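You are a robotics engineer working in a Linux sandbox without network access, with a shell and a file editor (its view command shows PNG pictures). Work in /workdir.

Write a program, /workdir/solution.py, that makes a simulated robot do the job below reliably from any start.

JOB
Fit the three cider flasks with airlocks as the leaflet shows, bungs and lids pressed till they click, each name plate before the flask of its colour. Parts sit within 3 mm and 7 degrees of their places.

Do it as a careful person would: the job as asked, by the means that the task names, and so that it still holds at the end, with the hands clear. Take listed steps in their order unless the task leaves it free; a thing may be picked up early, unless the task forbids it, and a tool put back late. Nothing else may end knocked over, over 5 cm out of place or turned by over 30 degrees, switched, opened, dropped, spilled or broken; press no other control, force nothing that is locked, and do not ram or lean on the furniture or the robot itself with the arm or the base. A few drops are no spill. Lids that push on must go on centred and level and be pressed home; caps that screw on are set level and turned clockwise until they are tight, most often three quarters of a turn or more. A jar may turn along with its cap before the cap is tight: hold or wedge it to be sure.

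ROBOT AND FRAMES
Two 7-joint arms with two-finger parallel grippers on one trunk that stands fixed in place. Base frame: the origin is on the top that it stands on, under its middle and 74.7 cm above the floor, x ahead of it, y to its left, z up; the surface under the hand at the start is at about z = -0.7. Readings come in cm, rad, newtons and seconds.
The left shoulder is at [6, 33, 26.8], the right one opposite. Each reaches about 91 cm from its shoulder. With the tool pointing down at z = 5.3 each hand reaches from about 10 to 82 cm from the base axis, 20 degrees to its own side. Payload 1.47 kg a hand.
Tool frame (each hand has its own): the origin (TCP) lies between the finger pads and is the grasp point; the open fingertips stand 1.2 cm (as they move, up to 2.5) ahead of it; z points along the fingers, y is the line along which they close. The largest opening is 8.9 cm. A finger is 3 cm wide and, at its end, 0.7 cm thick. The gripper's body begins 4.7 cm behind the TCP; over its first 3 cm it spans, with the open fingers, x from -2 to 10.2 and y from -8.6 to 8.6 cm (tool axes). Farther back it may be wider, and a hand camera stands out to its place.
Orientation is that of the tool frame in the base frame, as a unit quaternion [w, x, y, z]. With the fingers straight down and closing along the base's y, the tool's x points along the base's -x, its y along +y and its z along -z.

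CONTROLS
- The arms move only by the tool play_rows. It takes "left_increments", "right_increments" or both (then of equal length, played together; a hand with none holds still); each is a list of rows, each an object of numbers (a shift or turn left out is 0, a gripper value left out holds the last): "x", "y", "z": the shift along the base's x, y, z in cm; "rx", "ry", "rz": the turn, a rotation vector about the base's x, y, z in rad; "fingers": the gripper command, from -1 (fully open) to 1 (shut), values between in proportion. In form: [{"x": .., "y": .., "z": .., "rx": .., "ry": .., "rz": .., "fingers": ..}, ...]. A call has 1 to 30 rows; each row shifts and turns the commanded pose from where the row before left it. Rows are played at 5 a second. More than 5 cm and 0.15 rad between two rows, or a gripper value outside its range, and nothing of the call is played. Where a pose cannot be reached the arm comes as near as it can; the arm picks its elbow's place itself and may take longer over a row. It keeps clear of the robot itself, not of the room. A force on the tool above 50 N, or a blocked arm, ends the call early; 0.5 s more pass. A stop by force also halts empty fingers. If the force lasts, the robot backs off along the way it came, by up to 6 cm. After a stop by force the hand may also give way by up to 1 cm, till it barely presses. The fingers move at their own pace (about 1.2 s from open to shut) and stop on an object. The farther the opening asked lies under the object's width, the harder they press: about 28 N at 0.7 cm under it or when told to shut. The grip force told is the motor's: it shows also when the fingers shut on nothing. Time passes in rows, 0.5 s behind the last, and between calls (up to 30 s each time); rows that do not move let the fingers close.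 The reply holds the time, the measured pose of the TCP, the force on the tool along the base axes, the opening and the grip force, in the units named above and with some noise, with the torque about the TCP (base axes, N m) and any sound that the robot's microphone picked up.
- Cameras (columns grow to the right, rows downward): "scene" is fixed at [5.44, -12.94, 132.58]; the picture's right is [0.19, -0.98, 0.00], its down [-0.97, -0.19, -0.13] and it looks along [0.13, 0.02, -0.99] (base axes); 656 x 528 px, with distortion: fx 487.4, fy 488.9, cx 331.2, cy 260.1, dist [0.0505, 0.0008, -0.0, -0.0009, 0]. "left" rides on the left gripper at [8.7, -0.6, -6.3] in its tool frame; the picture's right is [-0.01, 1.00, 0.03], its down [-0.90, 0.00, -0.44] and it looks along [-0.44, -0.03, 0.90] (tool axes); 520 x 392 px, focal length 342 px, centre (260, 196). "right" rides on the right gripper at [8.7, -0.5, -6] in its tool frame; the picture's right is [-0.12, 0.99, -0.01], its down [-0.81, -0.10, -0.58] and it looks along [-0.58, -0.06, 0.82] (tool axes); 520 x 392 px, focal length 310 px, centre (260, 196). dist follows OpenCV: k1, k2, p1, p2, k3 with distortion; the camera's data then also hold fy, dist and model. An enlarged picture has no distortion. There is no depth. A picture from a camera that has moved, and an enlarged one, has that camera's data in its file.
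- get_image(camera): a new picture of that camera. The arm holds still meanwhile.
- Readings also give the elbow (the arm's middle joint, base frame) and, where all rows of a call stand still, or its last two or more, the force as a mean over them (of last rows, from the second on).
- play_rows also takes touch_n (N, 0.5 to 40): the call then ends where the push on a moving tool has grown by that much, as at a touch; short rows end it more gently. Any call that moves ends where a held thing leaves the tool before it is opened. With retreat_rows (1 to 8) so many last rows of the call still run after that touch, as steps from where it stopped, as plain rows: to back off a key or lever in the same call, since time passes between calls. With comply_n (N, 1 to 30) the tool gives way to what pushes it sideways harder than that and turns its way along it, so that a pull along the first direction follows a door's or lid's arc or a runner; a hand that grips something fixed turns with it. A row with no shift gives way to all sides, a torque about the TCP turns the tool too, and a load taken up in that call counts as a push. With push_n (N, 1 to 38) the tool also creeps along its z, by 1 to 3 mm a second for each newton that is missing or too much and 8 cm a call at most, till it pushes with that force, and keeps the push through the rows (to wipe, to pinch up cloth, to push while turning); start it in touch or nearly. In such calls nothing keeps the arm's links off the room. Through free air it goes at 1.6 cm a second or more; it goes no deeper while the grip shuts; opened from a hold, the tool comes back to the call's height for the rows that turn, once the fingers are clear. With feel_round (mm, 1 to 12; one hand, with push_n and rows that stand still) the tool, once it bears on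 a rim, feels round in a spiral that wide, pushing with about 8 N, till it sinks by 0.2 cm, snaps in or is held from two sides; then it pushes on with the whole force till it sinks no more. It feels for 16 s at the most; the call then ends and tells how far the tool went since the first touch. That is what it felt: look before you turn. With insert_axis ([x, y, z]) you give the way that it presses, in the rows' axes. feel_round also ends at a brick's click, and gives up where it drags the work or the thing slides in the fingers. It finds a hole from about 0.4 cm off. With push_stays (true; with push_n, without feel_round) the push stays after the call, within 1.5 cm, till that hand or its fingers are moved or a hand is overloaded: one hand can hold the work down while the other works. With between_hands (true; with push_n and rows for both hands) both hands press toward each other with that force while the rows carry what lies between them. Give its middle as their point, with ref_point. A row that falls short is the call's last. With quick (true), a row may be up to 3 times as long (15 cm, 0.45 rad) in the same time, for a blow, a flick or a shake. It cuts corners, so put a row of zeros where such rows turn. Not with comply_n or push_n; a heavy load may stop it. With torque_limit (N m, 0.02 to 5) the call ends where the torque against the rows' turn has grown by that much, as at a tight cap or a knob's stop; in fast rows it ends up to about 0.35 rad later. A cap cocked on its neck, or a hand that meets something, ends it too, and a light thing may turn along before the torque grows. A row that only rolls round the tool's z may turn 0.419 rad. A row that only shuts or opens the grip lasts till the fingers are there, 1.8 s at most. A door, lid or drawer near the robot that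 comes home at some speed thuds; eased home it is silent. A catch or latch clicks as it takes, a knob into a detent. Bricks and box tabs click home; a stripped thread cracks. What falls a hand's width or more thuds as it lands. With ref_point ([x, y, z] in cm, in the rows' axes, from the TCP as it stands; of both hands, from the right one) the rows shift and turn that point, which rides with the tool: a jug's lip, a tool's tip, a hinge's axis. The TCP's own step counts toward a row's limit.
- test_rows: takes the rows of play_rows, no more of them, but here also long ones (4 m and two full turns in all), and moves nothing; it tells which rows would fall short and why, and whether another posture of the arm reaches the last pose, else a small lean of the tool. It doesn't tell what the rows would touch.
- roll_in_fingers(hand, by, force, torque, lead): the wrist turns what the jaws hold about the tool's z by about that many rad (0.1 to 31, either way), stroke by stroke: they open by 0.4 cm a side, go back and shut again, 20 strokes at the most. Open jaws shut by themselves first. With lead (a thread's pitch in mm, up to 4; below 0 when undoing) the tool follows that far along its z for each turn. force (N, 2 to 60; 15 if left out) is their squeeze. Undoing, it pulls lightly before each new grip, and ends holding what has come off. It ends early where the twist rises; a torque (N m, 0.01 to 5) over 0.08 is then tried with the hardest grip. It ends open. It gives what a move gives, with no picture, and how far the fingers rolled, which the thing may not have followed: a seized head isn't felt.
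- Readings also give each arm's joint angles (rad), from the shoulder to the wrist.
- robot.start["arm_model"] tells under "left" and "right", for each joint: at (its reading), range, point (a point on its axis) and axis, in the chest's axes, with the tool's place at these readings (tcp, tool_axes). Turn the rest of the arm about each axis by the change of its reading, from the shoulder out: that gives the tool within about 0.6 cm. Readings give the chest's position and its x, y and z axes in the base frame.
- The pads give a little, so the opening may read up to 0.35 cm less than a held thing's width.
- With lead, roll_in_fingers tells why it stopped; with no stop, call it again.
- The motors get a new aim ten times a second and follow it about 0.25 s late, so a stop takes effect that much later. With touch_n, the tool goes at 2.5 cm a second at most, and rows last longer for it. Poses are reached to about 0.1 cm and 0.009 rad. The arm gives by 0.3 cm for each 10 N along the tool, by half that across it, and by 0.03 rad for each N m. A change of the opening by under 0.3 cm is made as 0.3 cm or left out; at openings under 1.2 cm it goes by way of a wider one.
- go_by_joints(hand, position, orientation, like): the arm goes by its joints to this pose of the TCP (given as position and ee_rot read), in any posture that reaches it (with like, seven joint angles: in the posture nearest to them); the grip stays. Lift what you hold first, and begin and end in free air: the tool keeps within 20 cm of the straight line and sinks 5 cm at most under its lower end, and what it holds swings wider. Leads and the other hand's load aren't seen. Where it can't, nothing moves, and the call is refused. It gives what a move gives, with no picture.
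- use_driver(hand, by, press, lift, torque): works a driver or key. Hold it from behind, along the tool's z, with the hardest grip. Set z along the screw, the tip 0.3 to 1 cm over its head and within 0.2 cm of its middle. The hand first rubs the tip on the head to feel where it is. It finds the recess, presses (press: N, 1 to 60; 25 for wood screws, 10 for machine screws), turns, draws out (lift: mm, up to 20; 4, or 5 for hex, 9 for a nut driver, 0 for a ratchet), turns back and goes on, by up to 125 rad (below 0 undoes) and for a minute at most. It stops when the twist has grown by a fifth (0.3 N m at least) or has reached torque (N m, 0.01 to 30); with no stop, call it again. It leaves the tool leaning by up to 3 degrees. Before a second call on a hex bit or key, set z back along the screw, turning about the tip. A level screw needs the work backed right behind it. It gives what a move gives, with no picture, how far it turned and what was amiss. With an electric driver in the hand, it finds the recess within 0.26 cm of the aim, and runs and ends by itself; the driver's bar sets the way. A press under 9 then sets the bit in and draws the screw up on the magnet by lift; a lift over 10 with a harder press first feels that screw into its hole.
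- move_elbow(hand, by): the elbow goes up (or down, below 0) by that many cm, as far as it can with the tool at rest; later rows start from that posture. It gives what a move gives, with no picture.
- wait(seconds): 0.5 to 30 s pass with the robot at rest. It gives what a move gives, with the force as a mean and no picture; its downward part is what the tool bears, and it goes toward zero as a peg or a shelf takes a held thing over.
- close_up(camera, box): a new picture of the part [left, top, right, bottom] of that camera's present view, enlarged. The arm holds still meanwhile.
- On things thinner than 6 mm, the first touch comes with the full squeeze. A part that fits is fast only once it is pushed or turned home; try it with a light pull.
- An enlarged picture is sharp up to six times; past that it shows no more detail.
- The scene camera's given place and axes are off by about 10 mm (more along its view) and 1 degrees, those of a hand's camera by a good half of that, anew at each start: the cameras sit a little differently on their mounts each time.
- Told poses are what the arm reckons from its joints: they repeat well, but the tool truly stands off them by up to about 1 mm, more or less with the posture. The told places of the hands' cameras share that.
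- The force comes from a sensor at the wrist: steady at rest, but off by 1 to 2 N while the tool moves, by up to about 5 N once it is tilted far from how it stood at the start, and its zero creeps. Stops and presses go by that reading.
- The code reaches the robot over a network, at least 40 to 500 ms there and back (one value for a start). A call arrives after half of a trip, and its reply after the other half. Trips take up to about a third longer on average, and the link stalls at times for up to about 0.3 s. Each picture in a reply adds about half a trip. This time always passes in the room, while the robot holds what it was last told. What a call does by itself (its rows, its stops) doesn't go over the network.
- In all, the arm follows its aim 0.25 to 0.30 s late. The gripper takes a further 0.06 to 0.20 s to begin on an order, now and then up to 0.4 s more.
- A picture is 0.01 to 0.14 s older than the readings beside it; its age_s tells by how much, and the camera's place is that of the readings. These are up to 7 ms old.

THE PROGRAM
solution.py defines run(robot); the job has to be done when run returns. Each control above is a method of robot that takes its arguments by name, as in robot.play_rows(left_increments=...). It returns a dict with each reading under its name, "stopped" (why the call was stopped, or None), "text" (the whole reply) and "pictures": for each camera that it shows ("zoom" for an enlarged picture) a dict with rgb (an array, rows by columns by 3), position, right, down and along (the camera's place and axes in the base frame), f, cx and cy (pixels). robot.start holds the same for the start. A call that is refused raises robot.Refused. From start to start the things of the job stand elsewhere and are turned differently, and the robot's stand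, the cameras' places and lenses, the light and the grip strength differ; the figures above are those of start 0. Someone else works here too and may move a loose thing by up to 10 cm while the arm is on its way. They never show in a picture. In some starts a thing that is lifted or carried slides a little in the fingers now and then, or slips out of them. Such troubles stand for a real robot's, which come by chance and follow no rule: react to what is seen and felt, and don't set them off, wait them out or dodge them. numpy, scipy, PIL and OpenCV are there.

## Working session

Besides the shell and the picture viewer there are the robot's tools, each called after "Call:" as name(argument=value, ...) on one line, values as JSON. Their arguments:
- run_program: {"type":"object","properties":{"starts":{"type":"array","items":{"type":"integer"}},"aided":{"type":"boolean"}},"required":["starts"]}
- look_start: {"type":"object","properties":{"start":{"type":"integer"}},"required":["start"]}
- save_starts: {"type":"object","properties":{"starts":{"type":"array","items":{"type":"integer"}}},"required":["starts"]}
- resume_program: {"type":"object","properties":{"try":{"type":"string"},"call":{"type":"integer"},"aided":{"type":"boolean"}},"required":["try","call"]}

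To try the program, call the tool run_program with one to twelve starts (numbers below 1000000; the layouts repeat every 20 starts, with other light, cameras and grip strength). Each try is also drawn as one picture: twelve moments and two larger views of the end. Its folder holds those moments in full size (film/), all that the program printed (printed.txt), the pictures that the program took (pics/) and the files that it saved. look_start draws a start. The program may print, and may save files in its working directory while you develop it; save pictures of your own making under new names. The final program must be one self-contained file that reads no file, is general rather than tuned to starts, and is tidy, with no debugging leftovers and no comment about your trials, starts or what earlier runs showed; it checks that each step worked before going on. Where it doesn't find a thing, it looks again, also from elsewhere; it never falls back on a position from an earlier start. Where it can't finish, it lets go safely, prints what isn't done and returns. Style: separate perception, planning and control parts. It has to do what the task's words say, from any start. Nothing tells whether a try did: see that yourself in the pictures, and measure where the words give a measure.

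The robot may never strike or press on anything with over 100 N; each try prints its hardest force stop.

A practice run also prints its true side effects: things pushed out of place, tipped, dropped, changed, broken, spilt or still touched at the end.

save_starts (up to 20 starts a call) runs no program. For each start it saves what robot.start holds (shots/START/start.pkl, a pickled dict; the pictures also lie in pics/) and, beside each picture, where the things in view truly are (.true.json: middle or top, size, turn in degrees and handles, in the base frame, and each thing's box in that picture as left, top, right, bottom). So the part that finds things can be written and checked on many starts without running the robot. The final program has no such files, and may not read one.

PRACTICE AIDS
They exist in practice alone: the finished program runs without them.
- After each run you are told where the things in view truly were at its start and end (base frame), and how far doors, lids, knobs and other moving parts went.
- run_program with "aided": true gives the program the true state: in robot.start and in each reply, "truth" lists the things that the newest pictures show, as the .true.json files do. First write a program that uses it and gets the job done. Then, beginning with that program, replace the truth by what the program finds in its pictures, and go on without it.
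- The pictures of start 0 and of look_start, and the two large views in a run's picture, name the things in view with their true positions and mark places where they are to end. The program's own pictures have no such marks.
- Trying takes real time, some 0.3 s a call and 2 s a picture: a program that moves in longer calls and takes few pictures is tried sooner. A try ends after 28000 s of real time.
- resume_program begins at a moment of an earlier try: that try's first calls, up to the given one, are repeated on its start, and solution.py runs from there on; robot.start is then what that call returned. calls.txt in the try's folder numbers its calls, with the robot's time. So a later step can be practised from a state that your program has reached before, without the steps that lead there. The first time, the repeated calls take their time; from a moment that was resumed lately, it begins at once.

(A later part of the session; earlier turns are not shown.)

View /workdir/tmp/a.jpg

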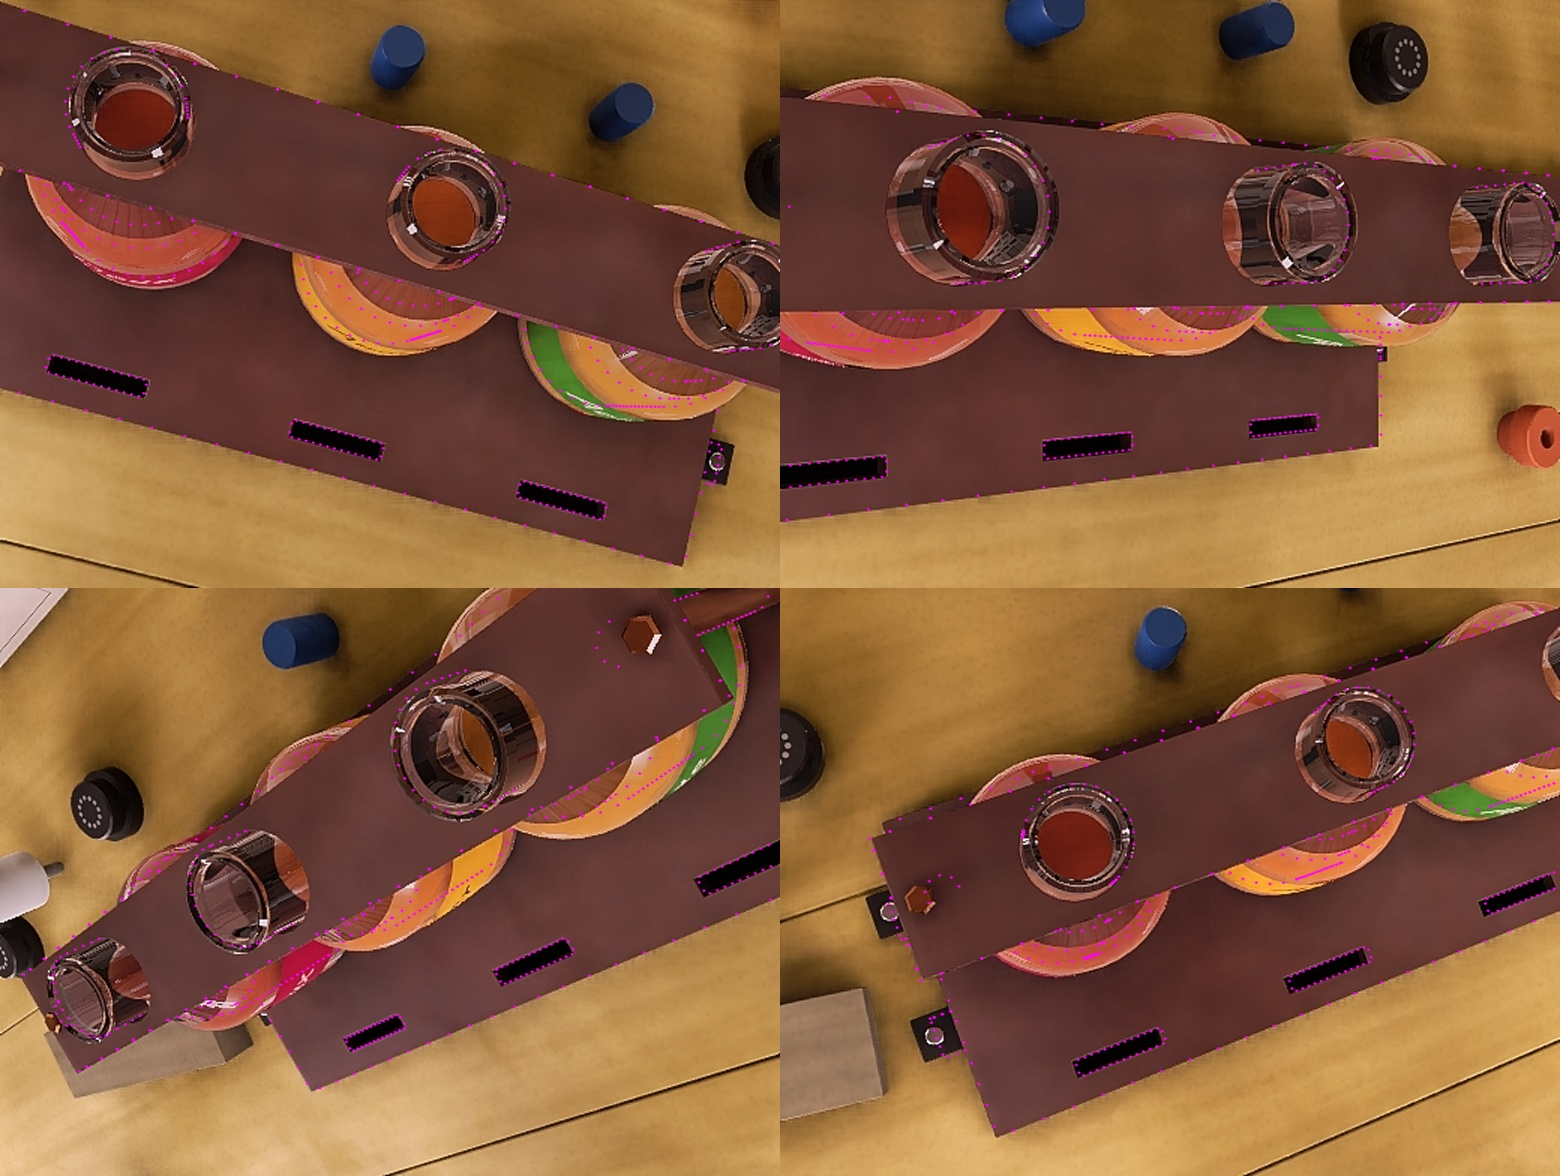

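```bash
cd /workdir && ls && ls src dev runs && wc -l src/*.py
```

```text
data
dev
pics
runs
shots
solution.py
src
start0
tmp
dev:
__pycache__
ba.py
build.py
ed.py
kin0.py
lay.py
lib.py
mont.py
off.py
rec.py
show.py
x_calib.py
x_survey.py

runs:
002_start1
003_start1
003_start7
004_start39
005_start18
006_start18
007_start18
008_start33
008_start35
009_start18
010_start41
010_start42
010_start54
011_start74

src:
00_head.py
10_models.py
15_robot.py
20_perception.py
25_finding.py
30_planning.py
   92 src/00_head.py
  228 src/10_models.py
  183 src/15_robot.py
  226 src/20_perception.py
   88 src/25_finding.py
  123 src/30_planning.py
  940 total
```

```bash
cd /workdir && cat src/00_head.py src/10_models.py src/15_robot.py
```

```text
"""Fits three cider flasks with their name plates and airlocks.

The file has five parts: geometry, models of the things and of the robot, perception,
planning and control. Lengths are in cm, angles in rad, forces in N, and poses are
4 x 4 matrices in the base frame unless said otherwise.
"""
import itertools
from dataclasses import dataclass, field, replace
from functools import cached_property

import cv2
import numpy as np
from scipy.spatial.transform import Rotation

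# ======================================================================================
# Geometry
# ======================================================================================

X, Y, Z = np.eye(3)
inverse = np.linalg.inv


def length(vectors):
    return np.sqrt(np.einsum("...i,...i", vectors, vectors))


def unit(vectors):
    return vectors / np.maximum(length(vectors), 1e-9)[..., None]


def wrapped(angles):
    return (angles + np.pi) % (2 * np.pi) - np.pi


def full_circle(count):
    return np.arange(count) * 2 * np.pi / count


def level_direction(angles):
    return np.stack([np.cos(angles), np.sin(angles), np.zeros_like(angles)], axis=-1)


def shifted(offset):
    """The translation by an offset, or by each of many."""
    offset = np.asarray(offset, float)
    pose = np.tile(np.eye(4), offset.shape[:-1] + (1, 1))
    pose[..., :3, 3] = offset
    return pose


def turned(axis, angle=1.0):
    """The rotation about an axis by an angle, or by each of many."""
    vector = np.asarray(axis, float) * np.asarray(angle, float)[..., None]
    pose = np.tile(np.eye(4), vector.shape[:-1] + (1, 1))
    if vector.size:
        matrices = Rotation.from_rotvec(vector.reshape(-1, 3)).as_matrix()
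        pose[..., :3, :3] = matrices.reshape(vector.shape + (3,))
    return pose


def from_axes(axes, position):
    """The pose whose x, y and z axes are given."""
    return shifted(position) @ turned(Rotation.from_matrix(np.transpose(axes)).as_rotvec())


def carried(pose, points):
    """Points given in the frame of a pose, or of each of many, seen from outside it."""
    points = np.asarray(points, float)
    offset = pose[..., :3, 3] if points.ndim == 1 else pose[..., None, :3, 3]
    return points @ np.swapaxes(pose[..., :3, :3], -1, -2) + offset


def difference(start, goal):
    """The shift and the rotation vector that lead from one pose to another."""
    turn = Rotation.from_matrix(goal[:3, :3] @ start[:3, :3].T).as_rotvec()
    return goal[:3, 3] - start[:3, 3], turn


def nudged(pose, shift, turn):
    """A pose shifted, and turned about its own origin."""
    origin = pose[:3, 3]
    return shifted(origin + shift) @ turned(turn) @ shifted(-origin) @ pose


def straight_line(start, goal, stride, swing=0.1):
    """Evenly spaced poses from just after start up to goal."""
    shift, turn = difference(start, goal)
    count = int(np.ceil(max(length(shift) / stride, length(turn) / swing, 1e-6)))
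    shares = np.arange(1, count + 1)[:, None] / count
    return list(nudged(start, shares * shift, shares * turn))


# ======================================================================================
# Models: the things of the job, at their nominal size
# ======================================================================================


def line(start, end, spacing=1.0):
    """Samples of a straight edge, each a point and a tangent."""
    start, end = np.asarray(start, float), np.asarray(end, float)
    count = int(np.clip(round(length(end - start) / spacing), 1, 24))
    points = start + (np.arange(count)[:, None] + 0.5) / count * (end - start)
    return np.hstack([points, np.tile(unit(end - start), (count, 1))])


def circle(diameter, z, x=0.0, y=0.0, spacing=0.4):
    angles = full_circle(int(np.clip(round(np.pi * diameter / spacing), 8, 36)))
    points = level_direction(angles) * diameter / 2 + (x, y, z)
    return np.hstack([points, level_direction(angles + np.pi / 2)])


def rectangle(xs, ys, z, spacing=1.0):
    corners = [(xs[i], ys[j], z) for i, j in ((0, 0), (1, 0), (1, 1), (0, 1), (0, 0))]
    return np.vstack([line(a, b, spacing) for a, b in zip(corners, corners[1:])])


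def carried_edges(pose, edges):
    return np.hstack([carried(pose, edges[:, :3]), edges[:, 3:] @ pose[:3, :3].T])


def covered_aside(body, eye, edges, gaps):
    """For each gap and edge, whether the eye sees the body at that distance on both sides of the edge."""
    rays = edges[:, :3] - eye
    aside = np.multiply.outer(np.outer(gaps, (-1, 1)), unit(np.cross(edges[:, 3:], rays)))
    probes = eye + 5 * (rays + aside).reshape(-1, 3)
    return body.hides(eye, probes, 0.0).reshape(len(gaps), 2, -1).all(axis=1)


@dataclass(eq=False)
class Solid:
    """A box, or a drum along its own z; its outline is sampled if it has a spacing."""

    frame: np.ndarray
    half: np.ndarray
    is_round: bool
    spacing: float

    @cached_property
    def inward(self):
        return inverse(self.frame)

    @cached_property
    def corners(self):
        if self.is_round:
            ring = level_direction(full_circle(16))
            signs = np.vstack([ring - Z, ring + Z])
        else:
            signs = np.array(list(itertools.product((-1, 1), repeat=3)))
        return carried(self.frame, signs * self.half)

    @cached_property
    def creases(self):
        x, y, z = self.half
        if self.is_round:
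            return [circle(2 * x, level, spacing=self.spacing) for level in (-z, z)]
        faces = [rectangle((-x, x), (-y, y), level, self.spacing) for level in (-z, z)]
        return faces + [line((a, b, -z), (a, b, z), self.spacing) for a in (-x, x) for b in (-y, y)]

    def outline(self, eye):
        """The creases, and for a drum the two flanks, that bound the solid as an eye sees it."""
        edges = list(self.creases)
        if self.is_round:
            x, y, _ = carried(self.inward, eye)
            radius, _, z = self.half
            aside = np.arccos(radius / max(np.hypot(x, y), radius))
            for foot in radius * level_direction(np.arctan2(y, x) + np.array([-aside, aside])):
                edges.append(line(foot - z * Z, foot + z * Z, self.spacing))
        edges = carried_edges(self.frame, np.vstack(edges))
        return edges[~covered_aside(self, eye, edges, [0.005])[0]]

    def distance(self, points):
        local = carried(self.inward, points)
        beyond = np.abs(local) - self.half
        if self.is_round:
            beyond = beyond[:, 1:]
            beyond[:, 0] = length(local[:, :2]) - self.half[0]
        return length(np.maximum(beyond, 0)) + np.minimum(beyond.max(axis=1), 0)

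    def hides(self, eye, points, grown):
        """Whether the solid, grown by a margin, lies between an eye and each point."""
        eye = carried(self.inward, eye)
        rays = carried(self.inward, points) - eye + 1e-9
        half = self.half + grown
        first, second = (-half - eye) / rays, (half - eye) / rays
        enter, leave = np.minimum(first, second), np.maximum(first, second)
        if self.is_round:
            square = length(rays[:, :2]) ** 2
            nearest = -(rays[:, :2] @ eye[:2]) / square
            chord = nearest ** 2 - (eye[:2] @ eye[:2] - half[0] ** 2) / square
            chord = np.sign(chord) * np.sqrt(np.abs(chord))
            enter[:, 0], leave[:, 0] = nearest - chord, nearest + chord
        return np.maximum(enter.max(axis=1), 0) < np.minimum(leave.min(axis=1), 1)


def box(xs, ys, zs, spacing=0.0, frame=np.eye(4)):
    limits = np.array([xs, ys, zs], float)
    return Solid(frame @ shifted(limits.mean(axis=1)), np.ptp(limits, axis=1) / 2, False, spacing)


def drum(diameter, zs, x=0.0, y=0.0, spacing=0.0):
    half = np.array([diameter, diameter, zs[1] - zs[0]]) / 2
    return Solid(shifted((x, y, np.mean(zs))), half, True, spacing)


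def around(middle, size):
    return middle - size / 2, middle + size / 2


@dataclass(eq=False)
class Shape:
    """A union of solids with marks, which are further edges on its surface."""

    name: str
    solids: list
    marks: list = field(default_factory=list)

    @cached_property
    def corners(self):
        return np.vstack([solid.corners for solid in self.solids])

    @cached_property
    def middle(self):
        return (self.corners.min(axis=0) + self.corners.max(axis=0)) / 2

    @cached_property
    def radius(self):
        return length(self.corners - self.middle).max()

    def hides(self, eye, points, grown):
        return np.any([solid.hides(eye, points, grown) for solid in self.solids], axis=0)

    def edges(self, eye, gap):
        """The outlines and marks that an eye sees, but for those that run less than a gap inside the silhouette."""
        edges = np.vstack([solid.outline(eye) for solid in self.solids if solid.spacing] + self.marks)
        edges = edges[~self.hides(eye, edges[:, :3], -0.01)]
        inside, well_inside = covered_aside(self, eye, edges, [0.005, gap])
        return edges[~inside | well_inside]


@dataclass(eq=False)
class Thing:
    """A shape at a pose and a size."""

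    shape: Shape
    pose: np.ndarray
    scale: float = 1.0

    @property
    def middle(self):
        return self.to_world(self.shape.middle)

    @property
    def radius(self):
        return self.shape.radius * self.scale

    @property
    def corners(self):
        return self.to_world(self.shape.corners)

    def to_world(self, points):
        return carried(self.pose, np.multiply(points, self.scale))

    def to_local(self, points):
        return (points - self.pose[:3, 3]) @ self.pose[:3, :3] / self.scale

    def distance(self, points):
        local = self.to_local(points)
        return self.scale * np.min([solid.distance(local) for solid in self.shape.solids], axis=0)

    def hides(self, eye, points, grown=0.0):
        return self.shape.hides(self.to_local(eye), self.to_local(points), grown)

    def edges(self, eye, gap=0.3):
        edges = self.shape.edges(self.to_local(eye), gap)
        return self.to_world(edges[:, :3]), edges[:, 3:] @ self.pose[:3, :3].T


# The rack's origin is on the table under the middle of its front edge; y points to its back.
FLASK_XS = (-12.3, 0.0, 12.3)
FLASK_Y = 11.25
FLASK_WIDTH = 9.2
SLOT_Y = 1.65
SLOT_FLOOR = 0.6
BOARD_TOP = 1.6
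YOKE_TOP = 15.0
NECK_TOP = 17.5
LABEL_HEIGHT = 5.0

RACK = Shape(
    "rack",
    [box(around(0, 39.1), (0, 17.1), (0, BOARD_TOP), 1.2),
     box(around(0, 39.1), around(FLASK_Y, 5.8), (14.2, YOKE_TOP), 1.0)]
    + [drum(1.4, (BOARD_TOP, 15.4), x, FLASK_Y) for x in (-18.6, 18.6)]
    + [drum(width, zs, x, FLASK_Y) for x in FLASK_XS for width, zs in (
        (FLASK_WIDTH, (BOARD_TOP, 9.5)), (8.4, (9.5, 11.0)), (6.8, (11.0, 12.5)), (4.4, (12.5, NECK_TOP)))]
    + [box(around(x, 2.3), around(y, 2.3), (0, 0.3)) for x in (-20.7, 20.7) for y in (6.0, 12.9)],
    [rectangle(around(x, 5.0), around(SLOT_Y, 1.03), BOARD_TOP, 0.4) for x in FLASK_XS])

BLOCK = Shape("slotted block", [box(around(0, 21.88), around(0, 5.2), (0, 1.62), 1.0)])
REST = Shape("airlock rest", [box(around(0, 18.87), around(0, 5.63), (0, 2.8), 1.0)],
             [circle(1.2, 2.8, x) for x in (-6.6, 0.0, 6.6)])
LEAFLET = Shape("leaflet", [box(around(0, 43.0), (0, 0.3), (0, 29.0), 2.0, turned(X, -0.35)),
                            box(around(0, 43.0), (9.0, 19.7), (0, 26.0))])
WALL = Shape("wall", [box(around(0, 600), (0, 100), (-100, 200))])

# Every part has its origin in the middle of its foot; a plate's name faces its -y.
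PLATES = {colour: Shape(f"{colour} name plate", [box(around(0, 4.81), around(0, 0.8), (0, 4.62), 0.3)])
          for colour in ("red", "yellow", "green")}
BUNG = Shape("bung",
             [drum(3.95, (1.38, 3.0), spacing=0.35), drum(2.93, (0.55, 1.38), spacing=0.35),
              drum(2.6, (0, 0.55), spacing=0.35)],
             [circle(1.3, 3.0), circle(1.3, 0.0), circle(3.95, 3.0, spacing=0.7)])
CUP = Shape("cup",
            [drum(4.03, (2.5, 7.35), spacing=0.35), drum(0.92, (0, 2.5), spacing=0.35), drum(0.95, (7.35, 7.8))],
            [circle(3.7, 7.35), circle(0.6, 7.8)])
BELL = Shape("bell", [drum(2.45, (0, 3.58), spacing=0.25)], [circle(2.15, 0.0), circle(2.45, 3.58, spacing=0.6)])
LID = Shape("lid", [drum(4.85, (0, 1.16), spacing=0.4), drum(3.92, (1.16, 2.45), spacing=0.4)],
            [circle(4.4, 0.0), circle(3.92, 2.45, spacing=0.7)])


# ======================================================================================
# Models: the robot
# ======================================================================================

FULL_OPENING = 8.88


def beads(start, end, radius, count):
    """A row of spheres, each a centre and a radius."""
    return np.column_stack([np.linspace(start, end, count), np.full(count, radius)])


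# The links of the right arm, pointing straight up, from its shoulder; each with the joint before it.
# The left arm is its mirror image.
LINKS = (
    (0, beads((0, 0, -23), (0, 0, 0), 5.4, 7)),
    (1, beads((0, 6.5, 0), (0, 7.5, 9), 5.0, 3)),
    (1, beads((0, 4.5, 12), (0, 0, 18), 5.0, 3)),
    (2, beads((0.5, 0, 23), (5.25, 1, 29.3), 4.9, 3)),
    (3, beads((5.25, -3, 29.3), (5.25, -7, 29.3), 4.9, 2)),
    (3, beads((1, -7, 32), (-2.5, -2, 41), 4.9, 3)),
    (4, beads((-2.5, 0, 45), (-2.5, 0, 49), 4.5, 2)),
    (4, beads((-2.5, -4, 54), (-2.5, -6, 63.5), 4.0, 3)),
    (5, beads((-2.5, -2, 63.5), (-2.5, 1, 63.5), 4.4, 2)),
    (5, beads((-10.1, 0, 62), (-10.1, 0, 71), 4.4, 4)),
)
MAST = np.vstack([beads((0, 0, 1), (0, 0, 4), 5.4, 2), beads((3.5, 0, 11), (-7, 0, 11), 3.6, 4),
                  beads((-2, 0, 14), (-14, 0, 72), 3.0, 16), beads((-14, 0, 80), (-14, 0, 80), 8.5, 1)])


def finger_swing(opening):
    """The angle of the parallel links that carry a finger."""
    return np.arcsin((opening / 2 - 0.9) / 5.5)


def fingertip(opening):
    """How far the fingertips stand ahead of the TCP."""
    return 5.5 * np.cos(finger_swing(opening)) - 3.0


def finger_shape(opening):
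    """The two fingers in the tool frame."""
    half, tip = opening / 2, fingertip(opening)
    solids = []
    for side in (-1, 1):
        solids.append(box(around(0, 3.1), (side * half, side * (half + 0.7)), (tip - 4.6, tip)))
        solids.append(box(around(0, 1.8), (side * (half + 0.1), side * (half + 1.35)), (tip - 5.4, tip - 0.9)))
    return Shape("fingers", solids)


def hand_spheres(opening, mount):
    """Spheres that cover the gripper and its camera, in the tool frame."""
    half, tip, swing = opening / 2, fingertip(opening), finger_swing(opening) + 0.5
    knuckle = np.array([0, 3.5 + 4.7 * np.sin(swing), 4.7 * np.cos(swing) - 9.1])
    side = np.vstack(
        [beads((x, half + 0.35, tip - 0.35), (x, half + 0.35, tip - 4.2), 0.37, 5) for x in (-1.2, 1.2)]
        + [beads((0, half + 0.35, tip - 0.35), (0, half + 0.35, tip - 0.35), 0.37, 1),
           beads((0, half + 0.7, tip - 1.5), (0, half + 0.7, tip - 3.5), 0.7, 3),
           beads((0, half + 1.1, tip - 4.6), (0, half + 2.6, tip - 6.1), 0.9, 2),
           beads(knuckle, (0, 3.5, -9.1), 0.8, 4),
           beads((0, 2.6, -7.2), (0, 2.6, -9.5), 2.6, 2)])
    lens = carried(mount, (0, 0, -2.3))
    return np.vstack([side, side * (1, -1, 1, 1),
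                      beads((0, 0, -7.0), (0, 0, -7.0), 2.5, 1),
                      beads((0, 0, -11.5), (0, 0, -17), 4.2, 3),
                      beads((-3.7, 0, -9.5), (-3.7, 0, -10.3), 2.1, 2),
                      beads(lens, lens, 2.5, 1),
                      beads((4.5, 0, -11.7), (7.5, 0, -9.8), 0.9, 3)])


def carried_spheres(pose, spheres):
    centres = carried(pose, spheres[:, :3])
    return np.concatenate([centres, np.broadcast_to(spheres[:, 3:], centres.shape[:-1] + (1,))], axis=-1)


def camera_pose(picture):
    return from_axes([picture["right"], picture["down"], picture["along"]], picture["position"])


class Arm:
    """The kinematics of an arm, its camera's mount and its latest readings."""

    def __init__(self, side, start):
        self.side = side
        self.read(start)
        model, chest = start["arm_model"][side], np.array(start["chest position"])
        self.lowest, self.highest = np.transpose(model["range"])
        undone, axes, pivots = np.eye(4), [], []
        for point, axis, angle in zip(model["point"], model["axis"], model["at"]):
            pivots.append(carried(undone, chest + point))
            axes.append(unit(undone[:3, :3] @ axis))
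            undone = shifted(pivots[-1]) @ turned(axes[-1], -angle) @ shifted(-pivots[-1]) @ undone
        self.axes, self.pivots, self.shoulder = np.array(axes), np.array(pivots), pivots[0]
        self.senses = np.sign(self.axes.sum(axis=1))
        self.upright_tool = undone @ from_axes(model["tool_axes"], chest + model["tcp"])
        self.twists = np.zeros((7, 4, 4))
        self.twists[:, :3, :3] = np.cross(np.eye(3), self.axes[:, None])
        self.twists[:, :3, 3] = np.cross(self.pivots, self.axes)
        self.mount = inverse(self.tool) @ camera_pose(start["pictures"][side])
        self.mount_error = np.eye(4)

    def read(self, reply):
        w, x, y, z = reply[f"{self.side}_ee_rot"]
        turn = Rotation.from_quat([x, y, z, w]).as_rotvec()
        self.tool = shifted(reply[f"{self.side}_position"]) @ turned(turn)
        self.posture = np.array(reply[f"{self.side}_joint angles"])
        self.opening = float(np.clip(reply[f"{self.side}_gripper_width"], 0, FULL_OPENING))
        self.force = np.array(reply[f"{self.side}_force"])

    def frames(self, postures):
        """How each link is displaced from where it is when the arm points straight up."""
        angles = np.asarray(postures)[..., None, None]
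        frames = np.eye(4) + np.sin(angles) * self.twists + (1 - np.cos(angles)) * (self.twists @ self.twists)
        for joint in range(1, 7):
            frames[..., joint, :, :] = frames[..., joint - 1, :, :] @ frames[..., joint, :, :]
        return frames

    def tool_at(self, postures):
        return self.frames(postures)[..., 6, :, :] @ self.upright_tool

    def link_spheres(self, postures):
        frames = self.frames(postures) @ shifted(self.shoulder)
        mirror = (1, self.senses[0], 1, 1)
        return np.concatenate([carried_spheres(frames[..., joint, :, :], row * mirror) for joint, row in LINKS], -2)

    def spheres(self, posture):
        hand = carried_spheres(self.tool_at(posture), hand_spheres(self.opening, self.mount))
        return np.vstack([self.link_spheres(posture), hand])

    def slack(self, postures):
        """How far the joint nearest to the end of its range is from it."""
        return np.minimum(postures - self.lowest, self.highest - postures).min(axis=-1)

    def follow(self, posture, poses):
        """The postures of least joint motion along tool poses, or None if one is out of reach."""
        postures = []
        for pose in poses:
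            for _ in range(8):
                frames = self.frames(posture)
                tool = frames[6] @ self.upright_tool
                shift, turn = difference(tool, pose)
                error = np.concatenate([shift / 30, turn])
                if length(error) < 2e-3:
                    break
                axes = np.einsum("jab,jb->ja", frames[:, :3, :3], self.axes)
                pivots = np.einsum("jab,jb->ja", frames[:, :3, :3], self.pivots) + frames[:, :3, 3]
                rates = np.hstack([np.cross(axes, tool[:3, 3] - pivots) / 30, axes])
                step = rates @ np.linalg.solve(rates.T @ rates + 1e-3 * np.eye(6), error)
                posture = posture + step / max(1.0, np.abs(step).max() / 0.15)
            else:
                return None
            postures.append(posture)
        return np.array(postures)

    def solve(self, poses, swivels=24):
        """Postures that reach tool poses, each with the index of its pose.

        The last joint is sampled; the other six then follow in closed form.
        """
        upper, fore = self.pivots[3] - self.shoulder, self.pivots[4] - self.pivots[3]
        hands = np.asarray(poses) @ inverse(self.upright_tool)
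        x, y, _ = (carried(inverse(hands), self.shoulder) - self.pivots[6]).T
        index, swivel, wrist_side, shoulder_side = (
            grid.ravel() for grid in np.meshgrid(np.arange(len(hands)), full_circle(swivels), (-1, 1), (-1, 1)))
        q7 = swivel - np.arctan2(y, x)[index]
        wrists = hands[index] @ shifted(self.pivots[6]) @ turned(Z, -q7) @ shifted(-self.pivots[6])
        span = carried(wrists, self.pivots[4]) - self.shoulder
        bend = (length(span) ** 2 - upper @ upper - fore @ fore) / (2 * length(upper) * length(fore))
        q4 = np.arctan2(upper[0], upper[2]) - np.arctan2(fore[0], fore[2]) + np.arccos(np.clip(bend, -1, 1))
        in_forearm = carried(turned(Y, -q4), upper) + fore
        x, y, z = np.einsum("nba,nb->an", wrists[:, :3, :3], span)
        lean = in_forearm[:, 2] / np.hypot(x, z)
        q6 = wrist_side * np.arccos(np.clip(lean, -1, 1)) - np.arctan2(x, z)
        q5 = np.arctan2(0, in_forearm[:, 0]) - np.arctan2(y, x * np.cos(q6) + z * np.sin(q6))
        rest = wrists @ turned(Y, -q6) @ turned(Z, -q5) @ turned(Y, -q4)
        q1 = np.arctan2(shoulder_side * rest[:, 1, 2], shoulder_side * rest[:, 0, 2])
        q2 = shoulder_side * np.arccos(np.clip(rest[:, 2, 2], -1, 1))
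        q3 = np.arctan2(shoulder_side * rest[:, 2, 1], -shoulder_side * rest[:, 2, 0])
        postures = wrapped(np.column_stack([q1, q2, q3, q4, q5, q6, q7]) * self.senses)
        valid = (np.abs(bend) < 1) & (np.abs(lean) < 1) & (self.slack(postures) > 0)
        return postures[valid], index[valid]
```

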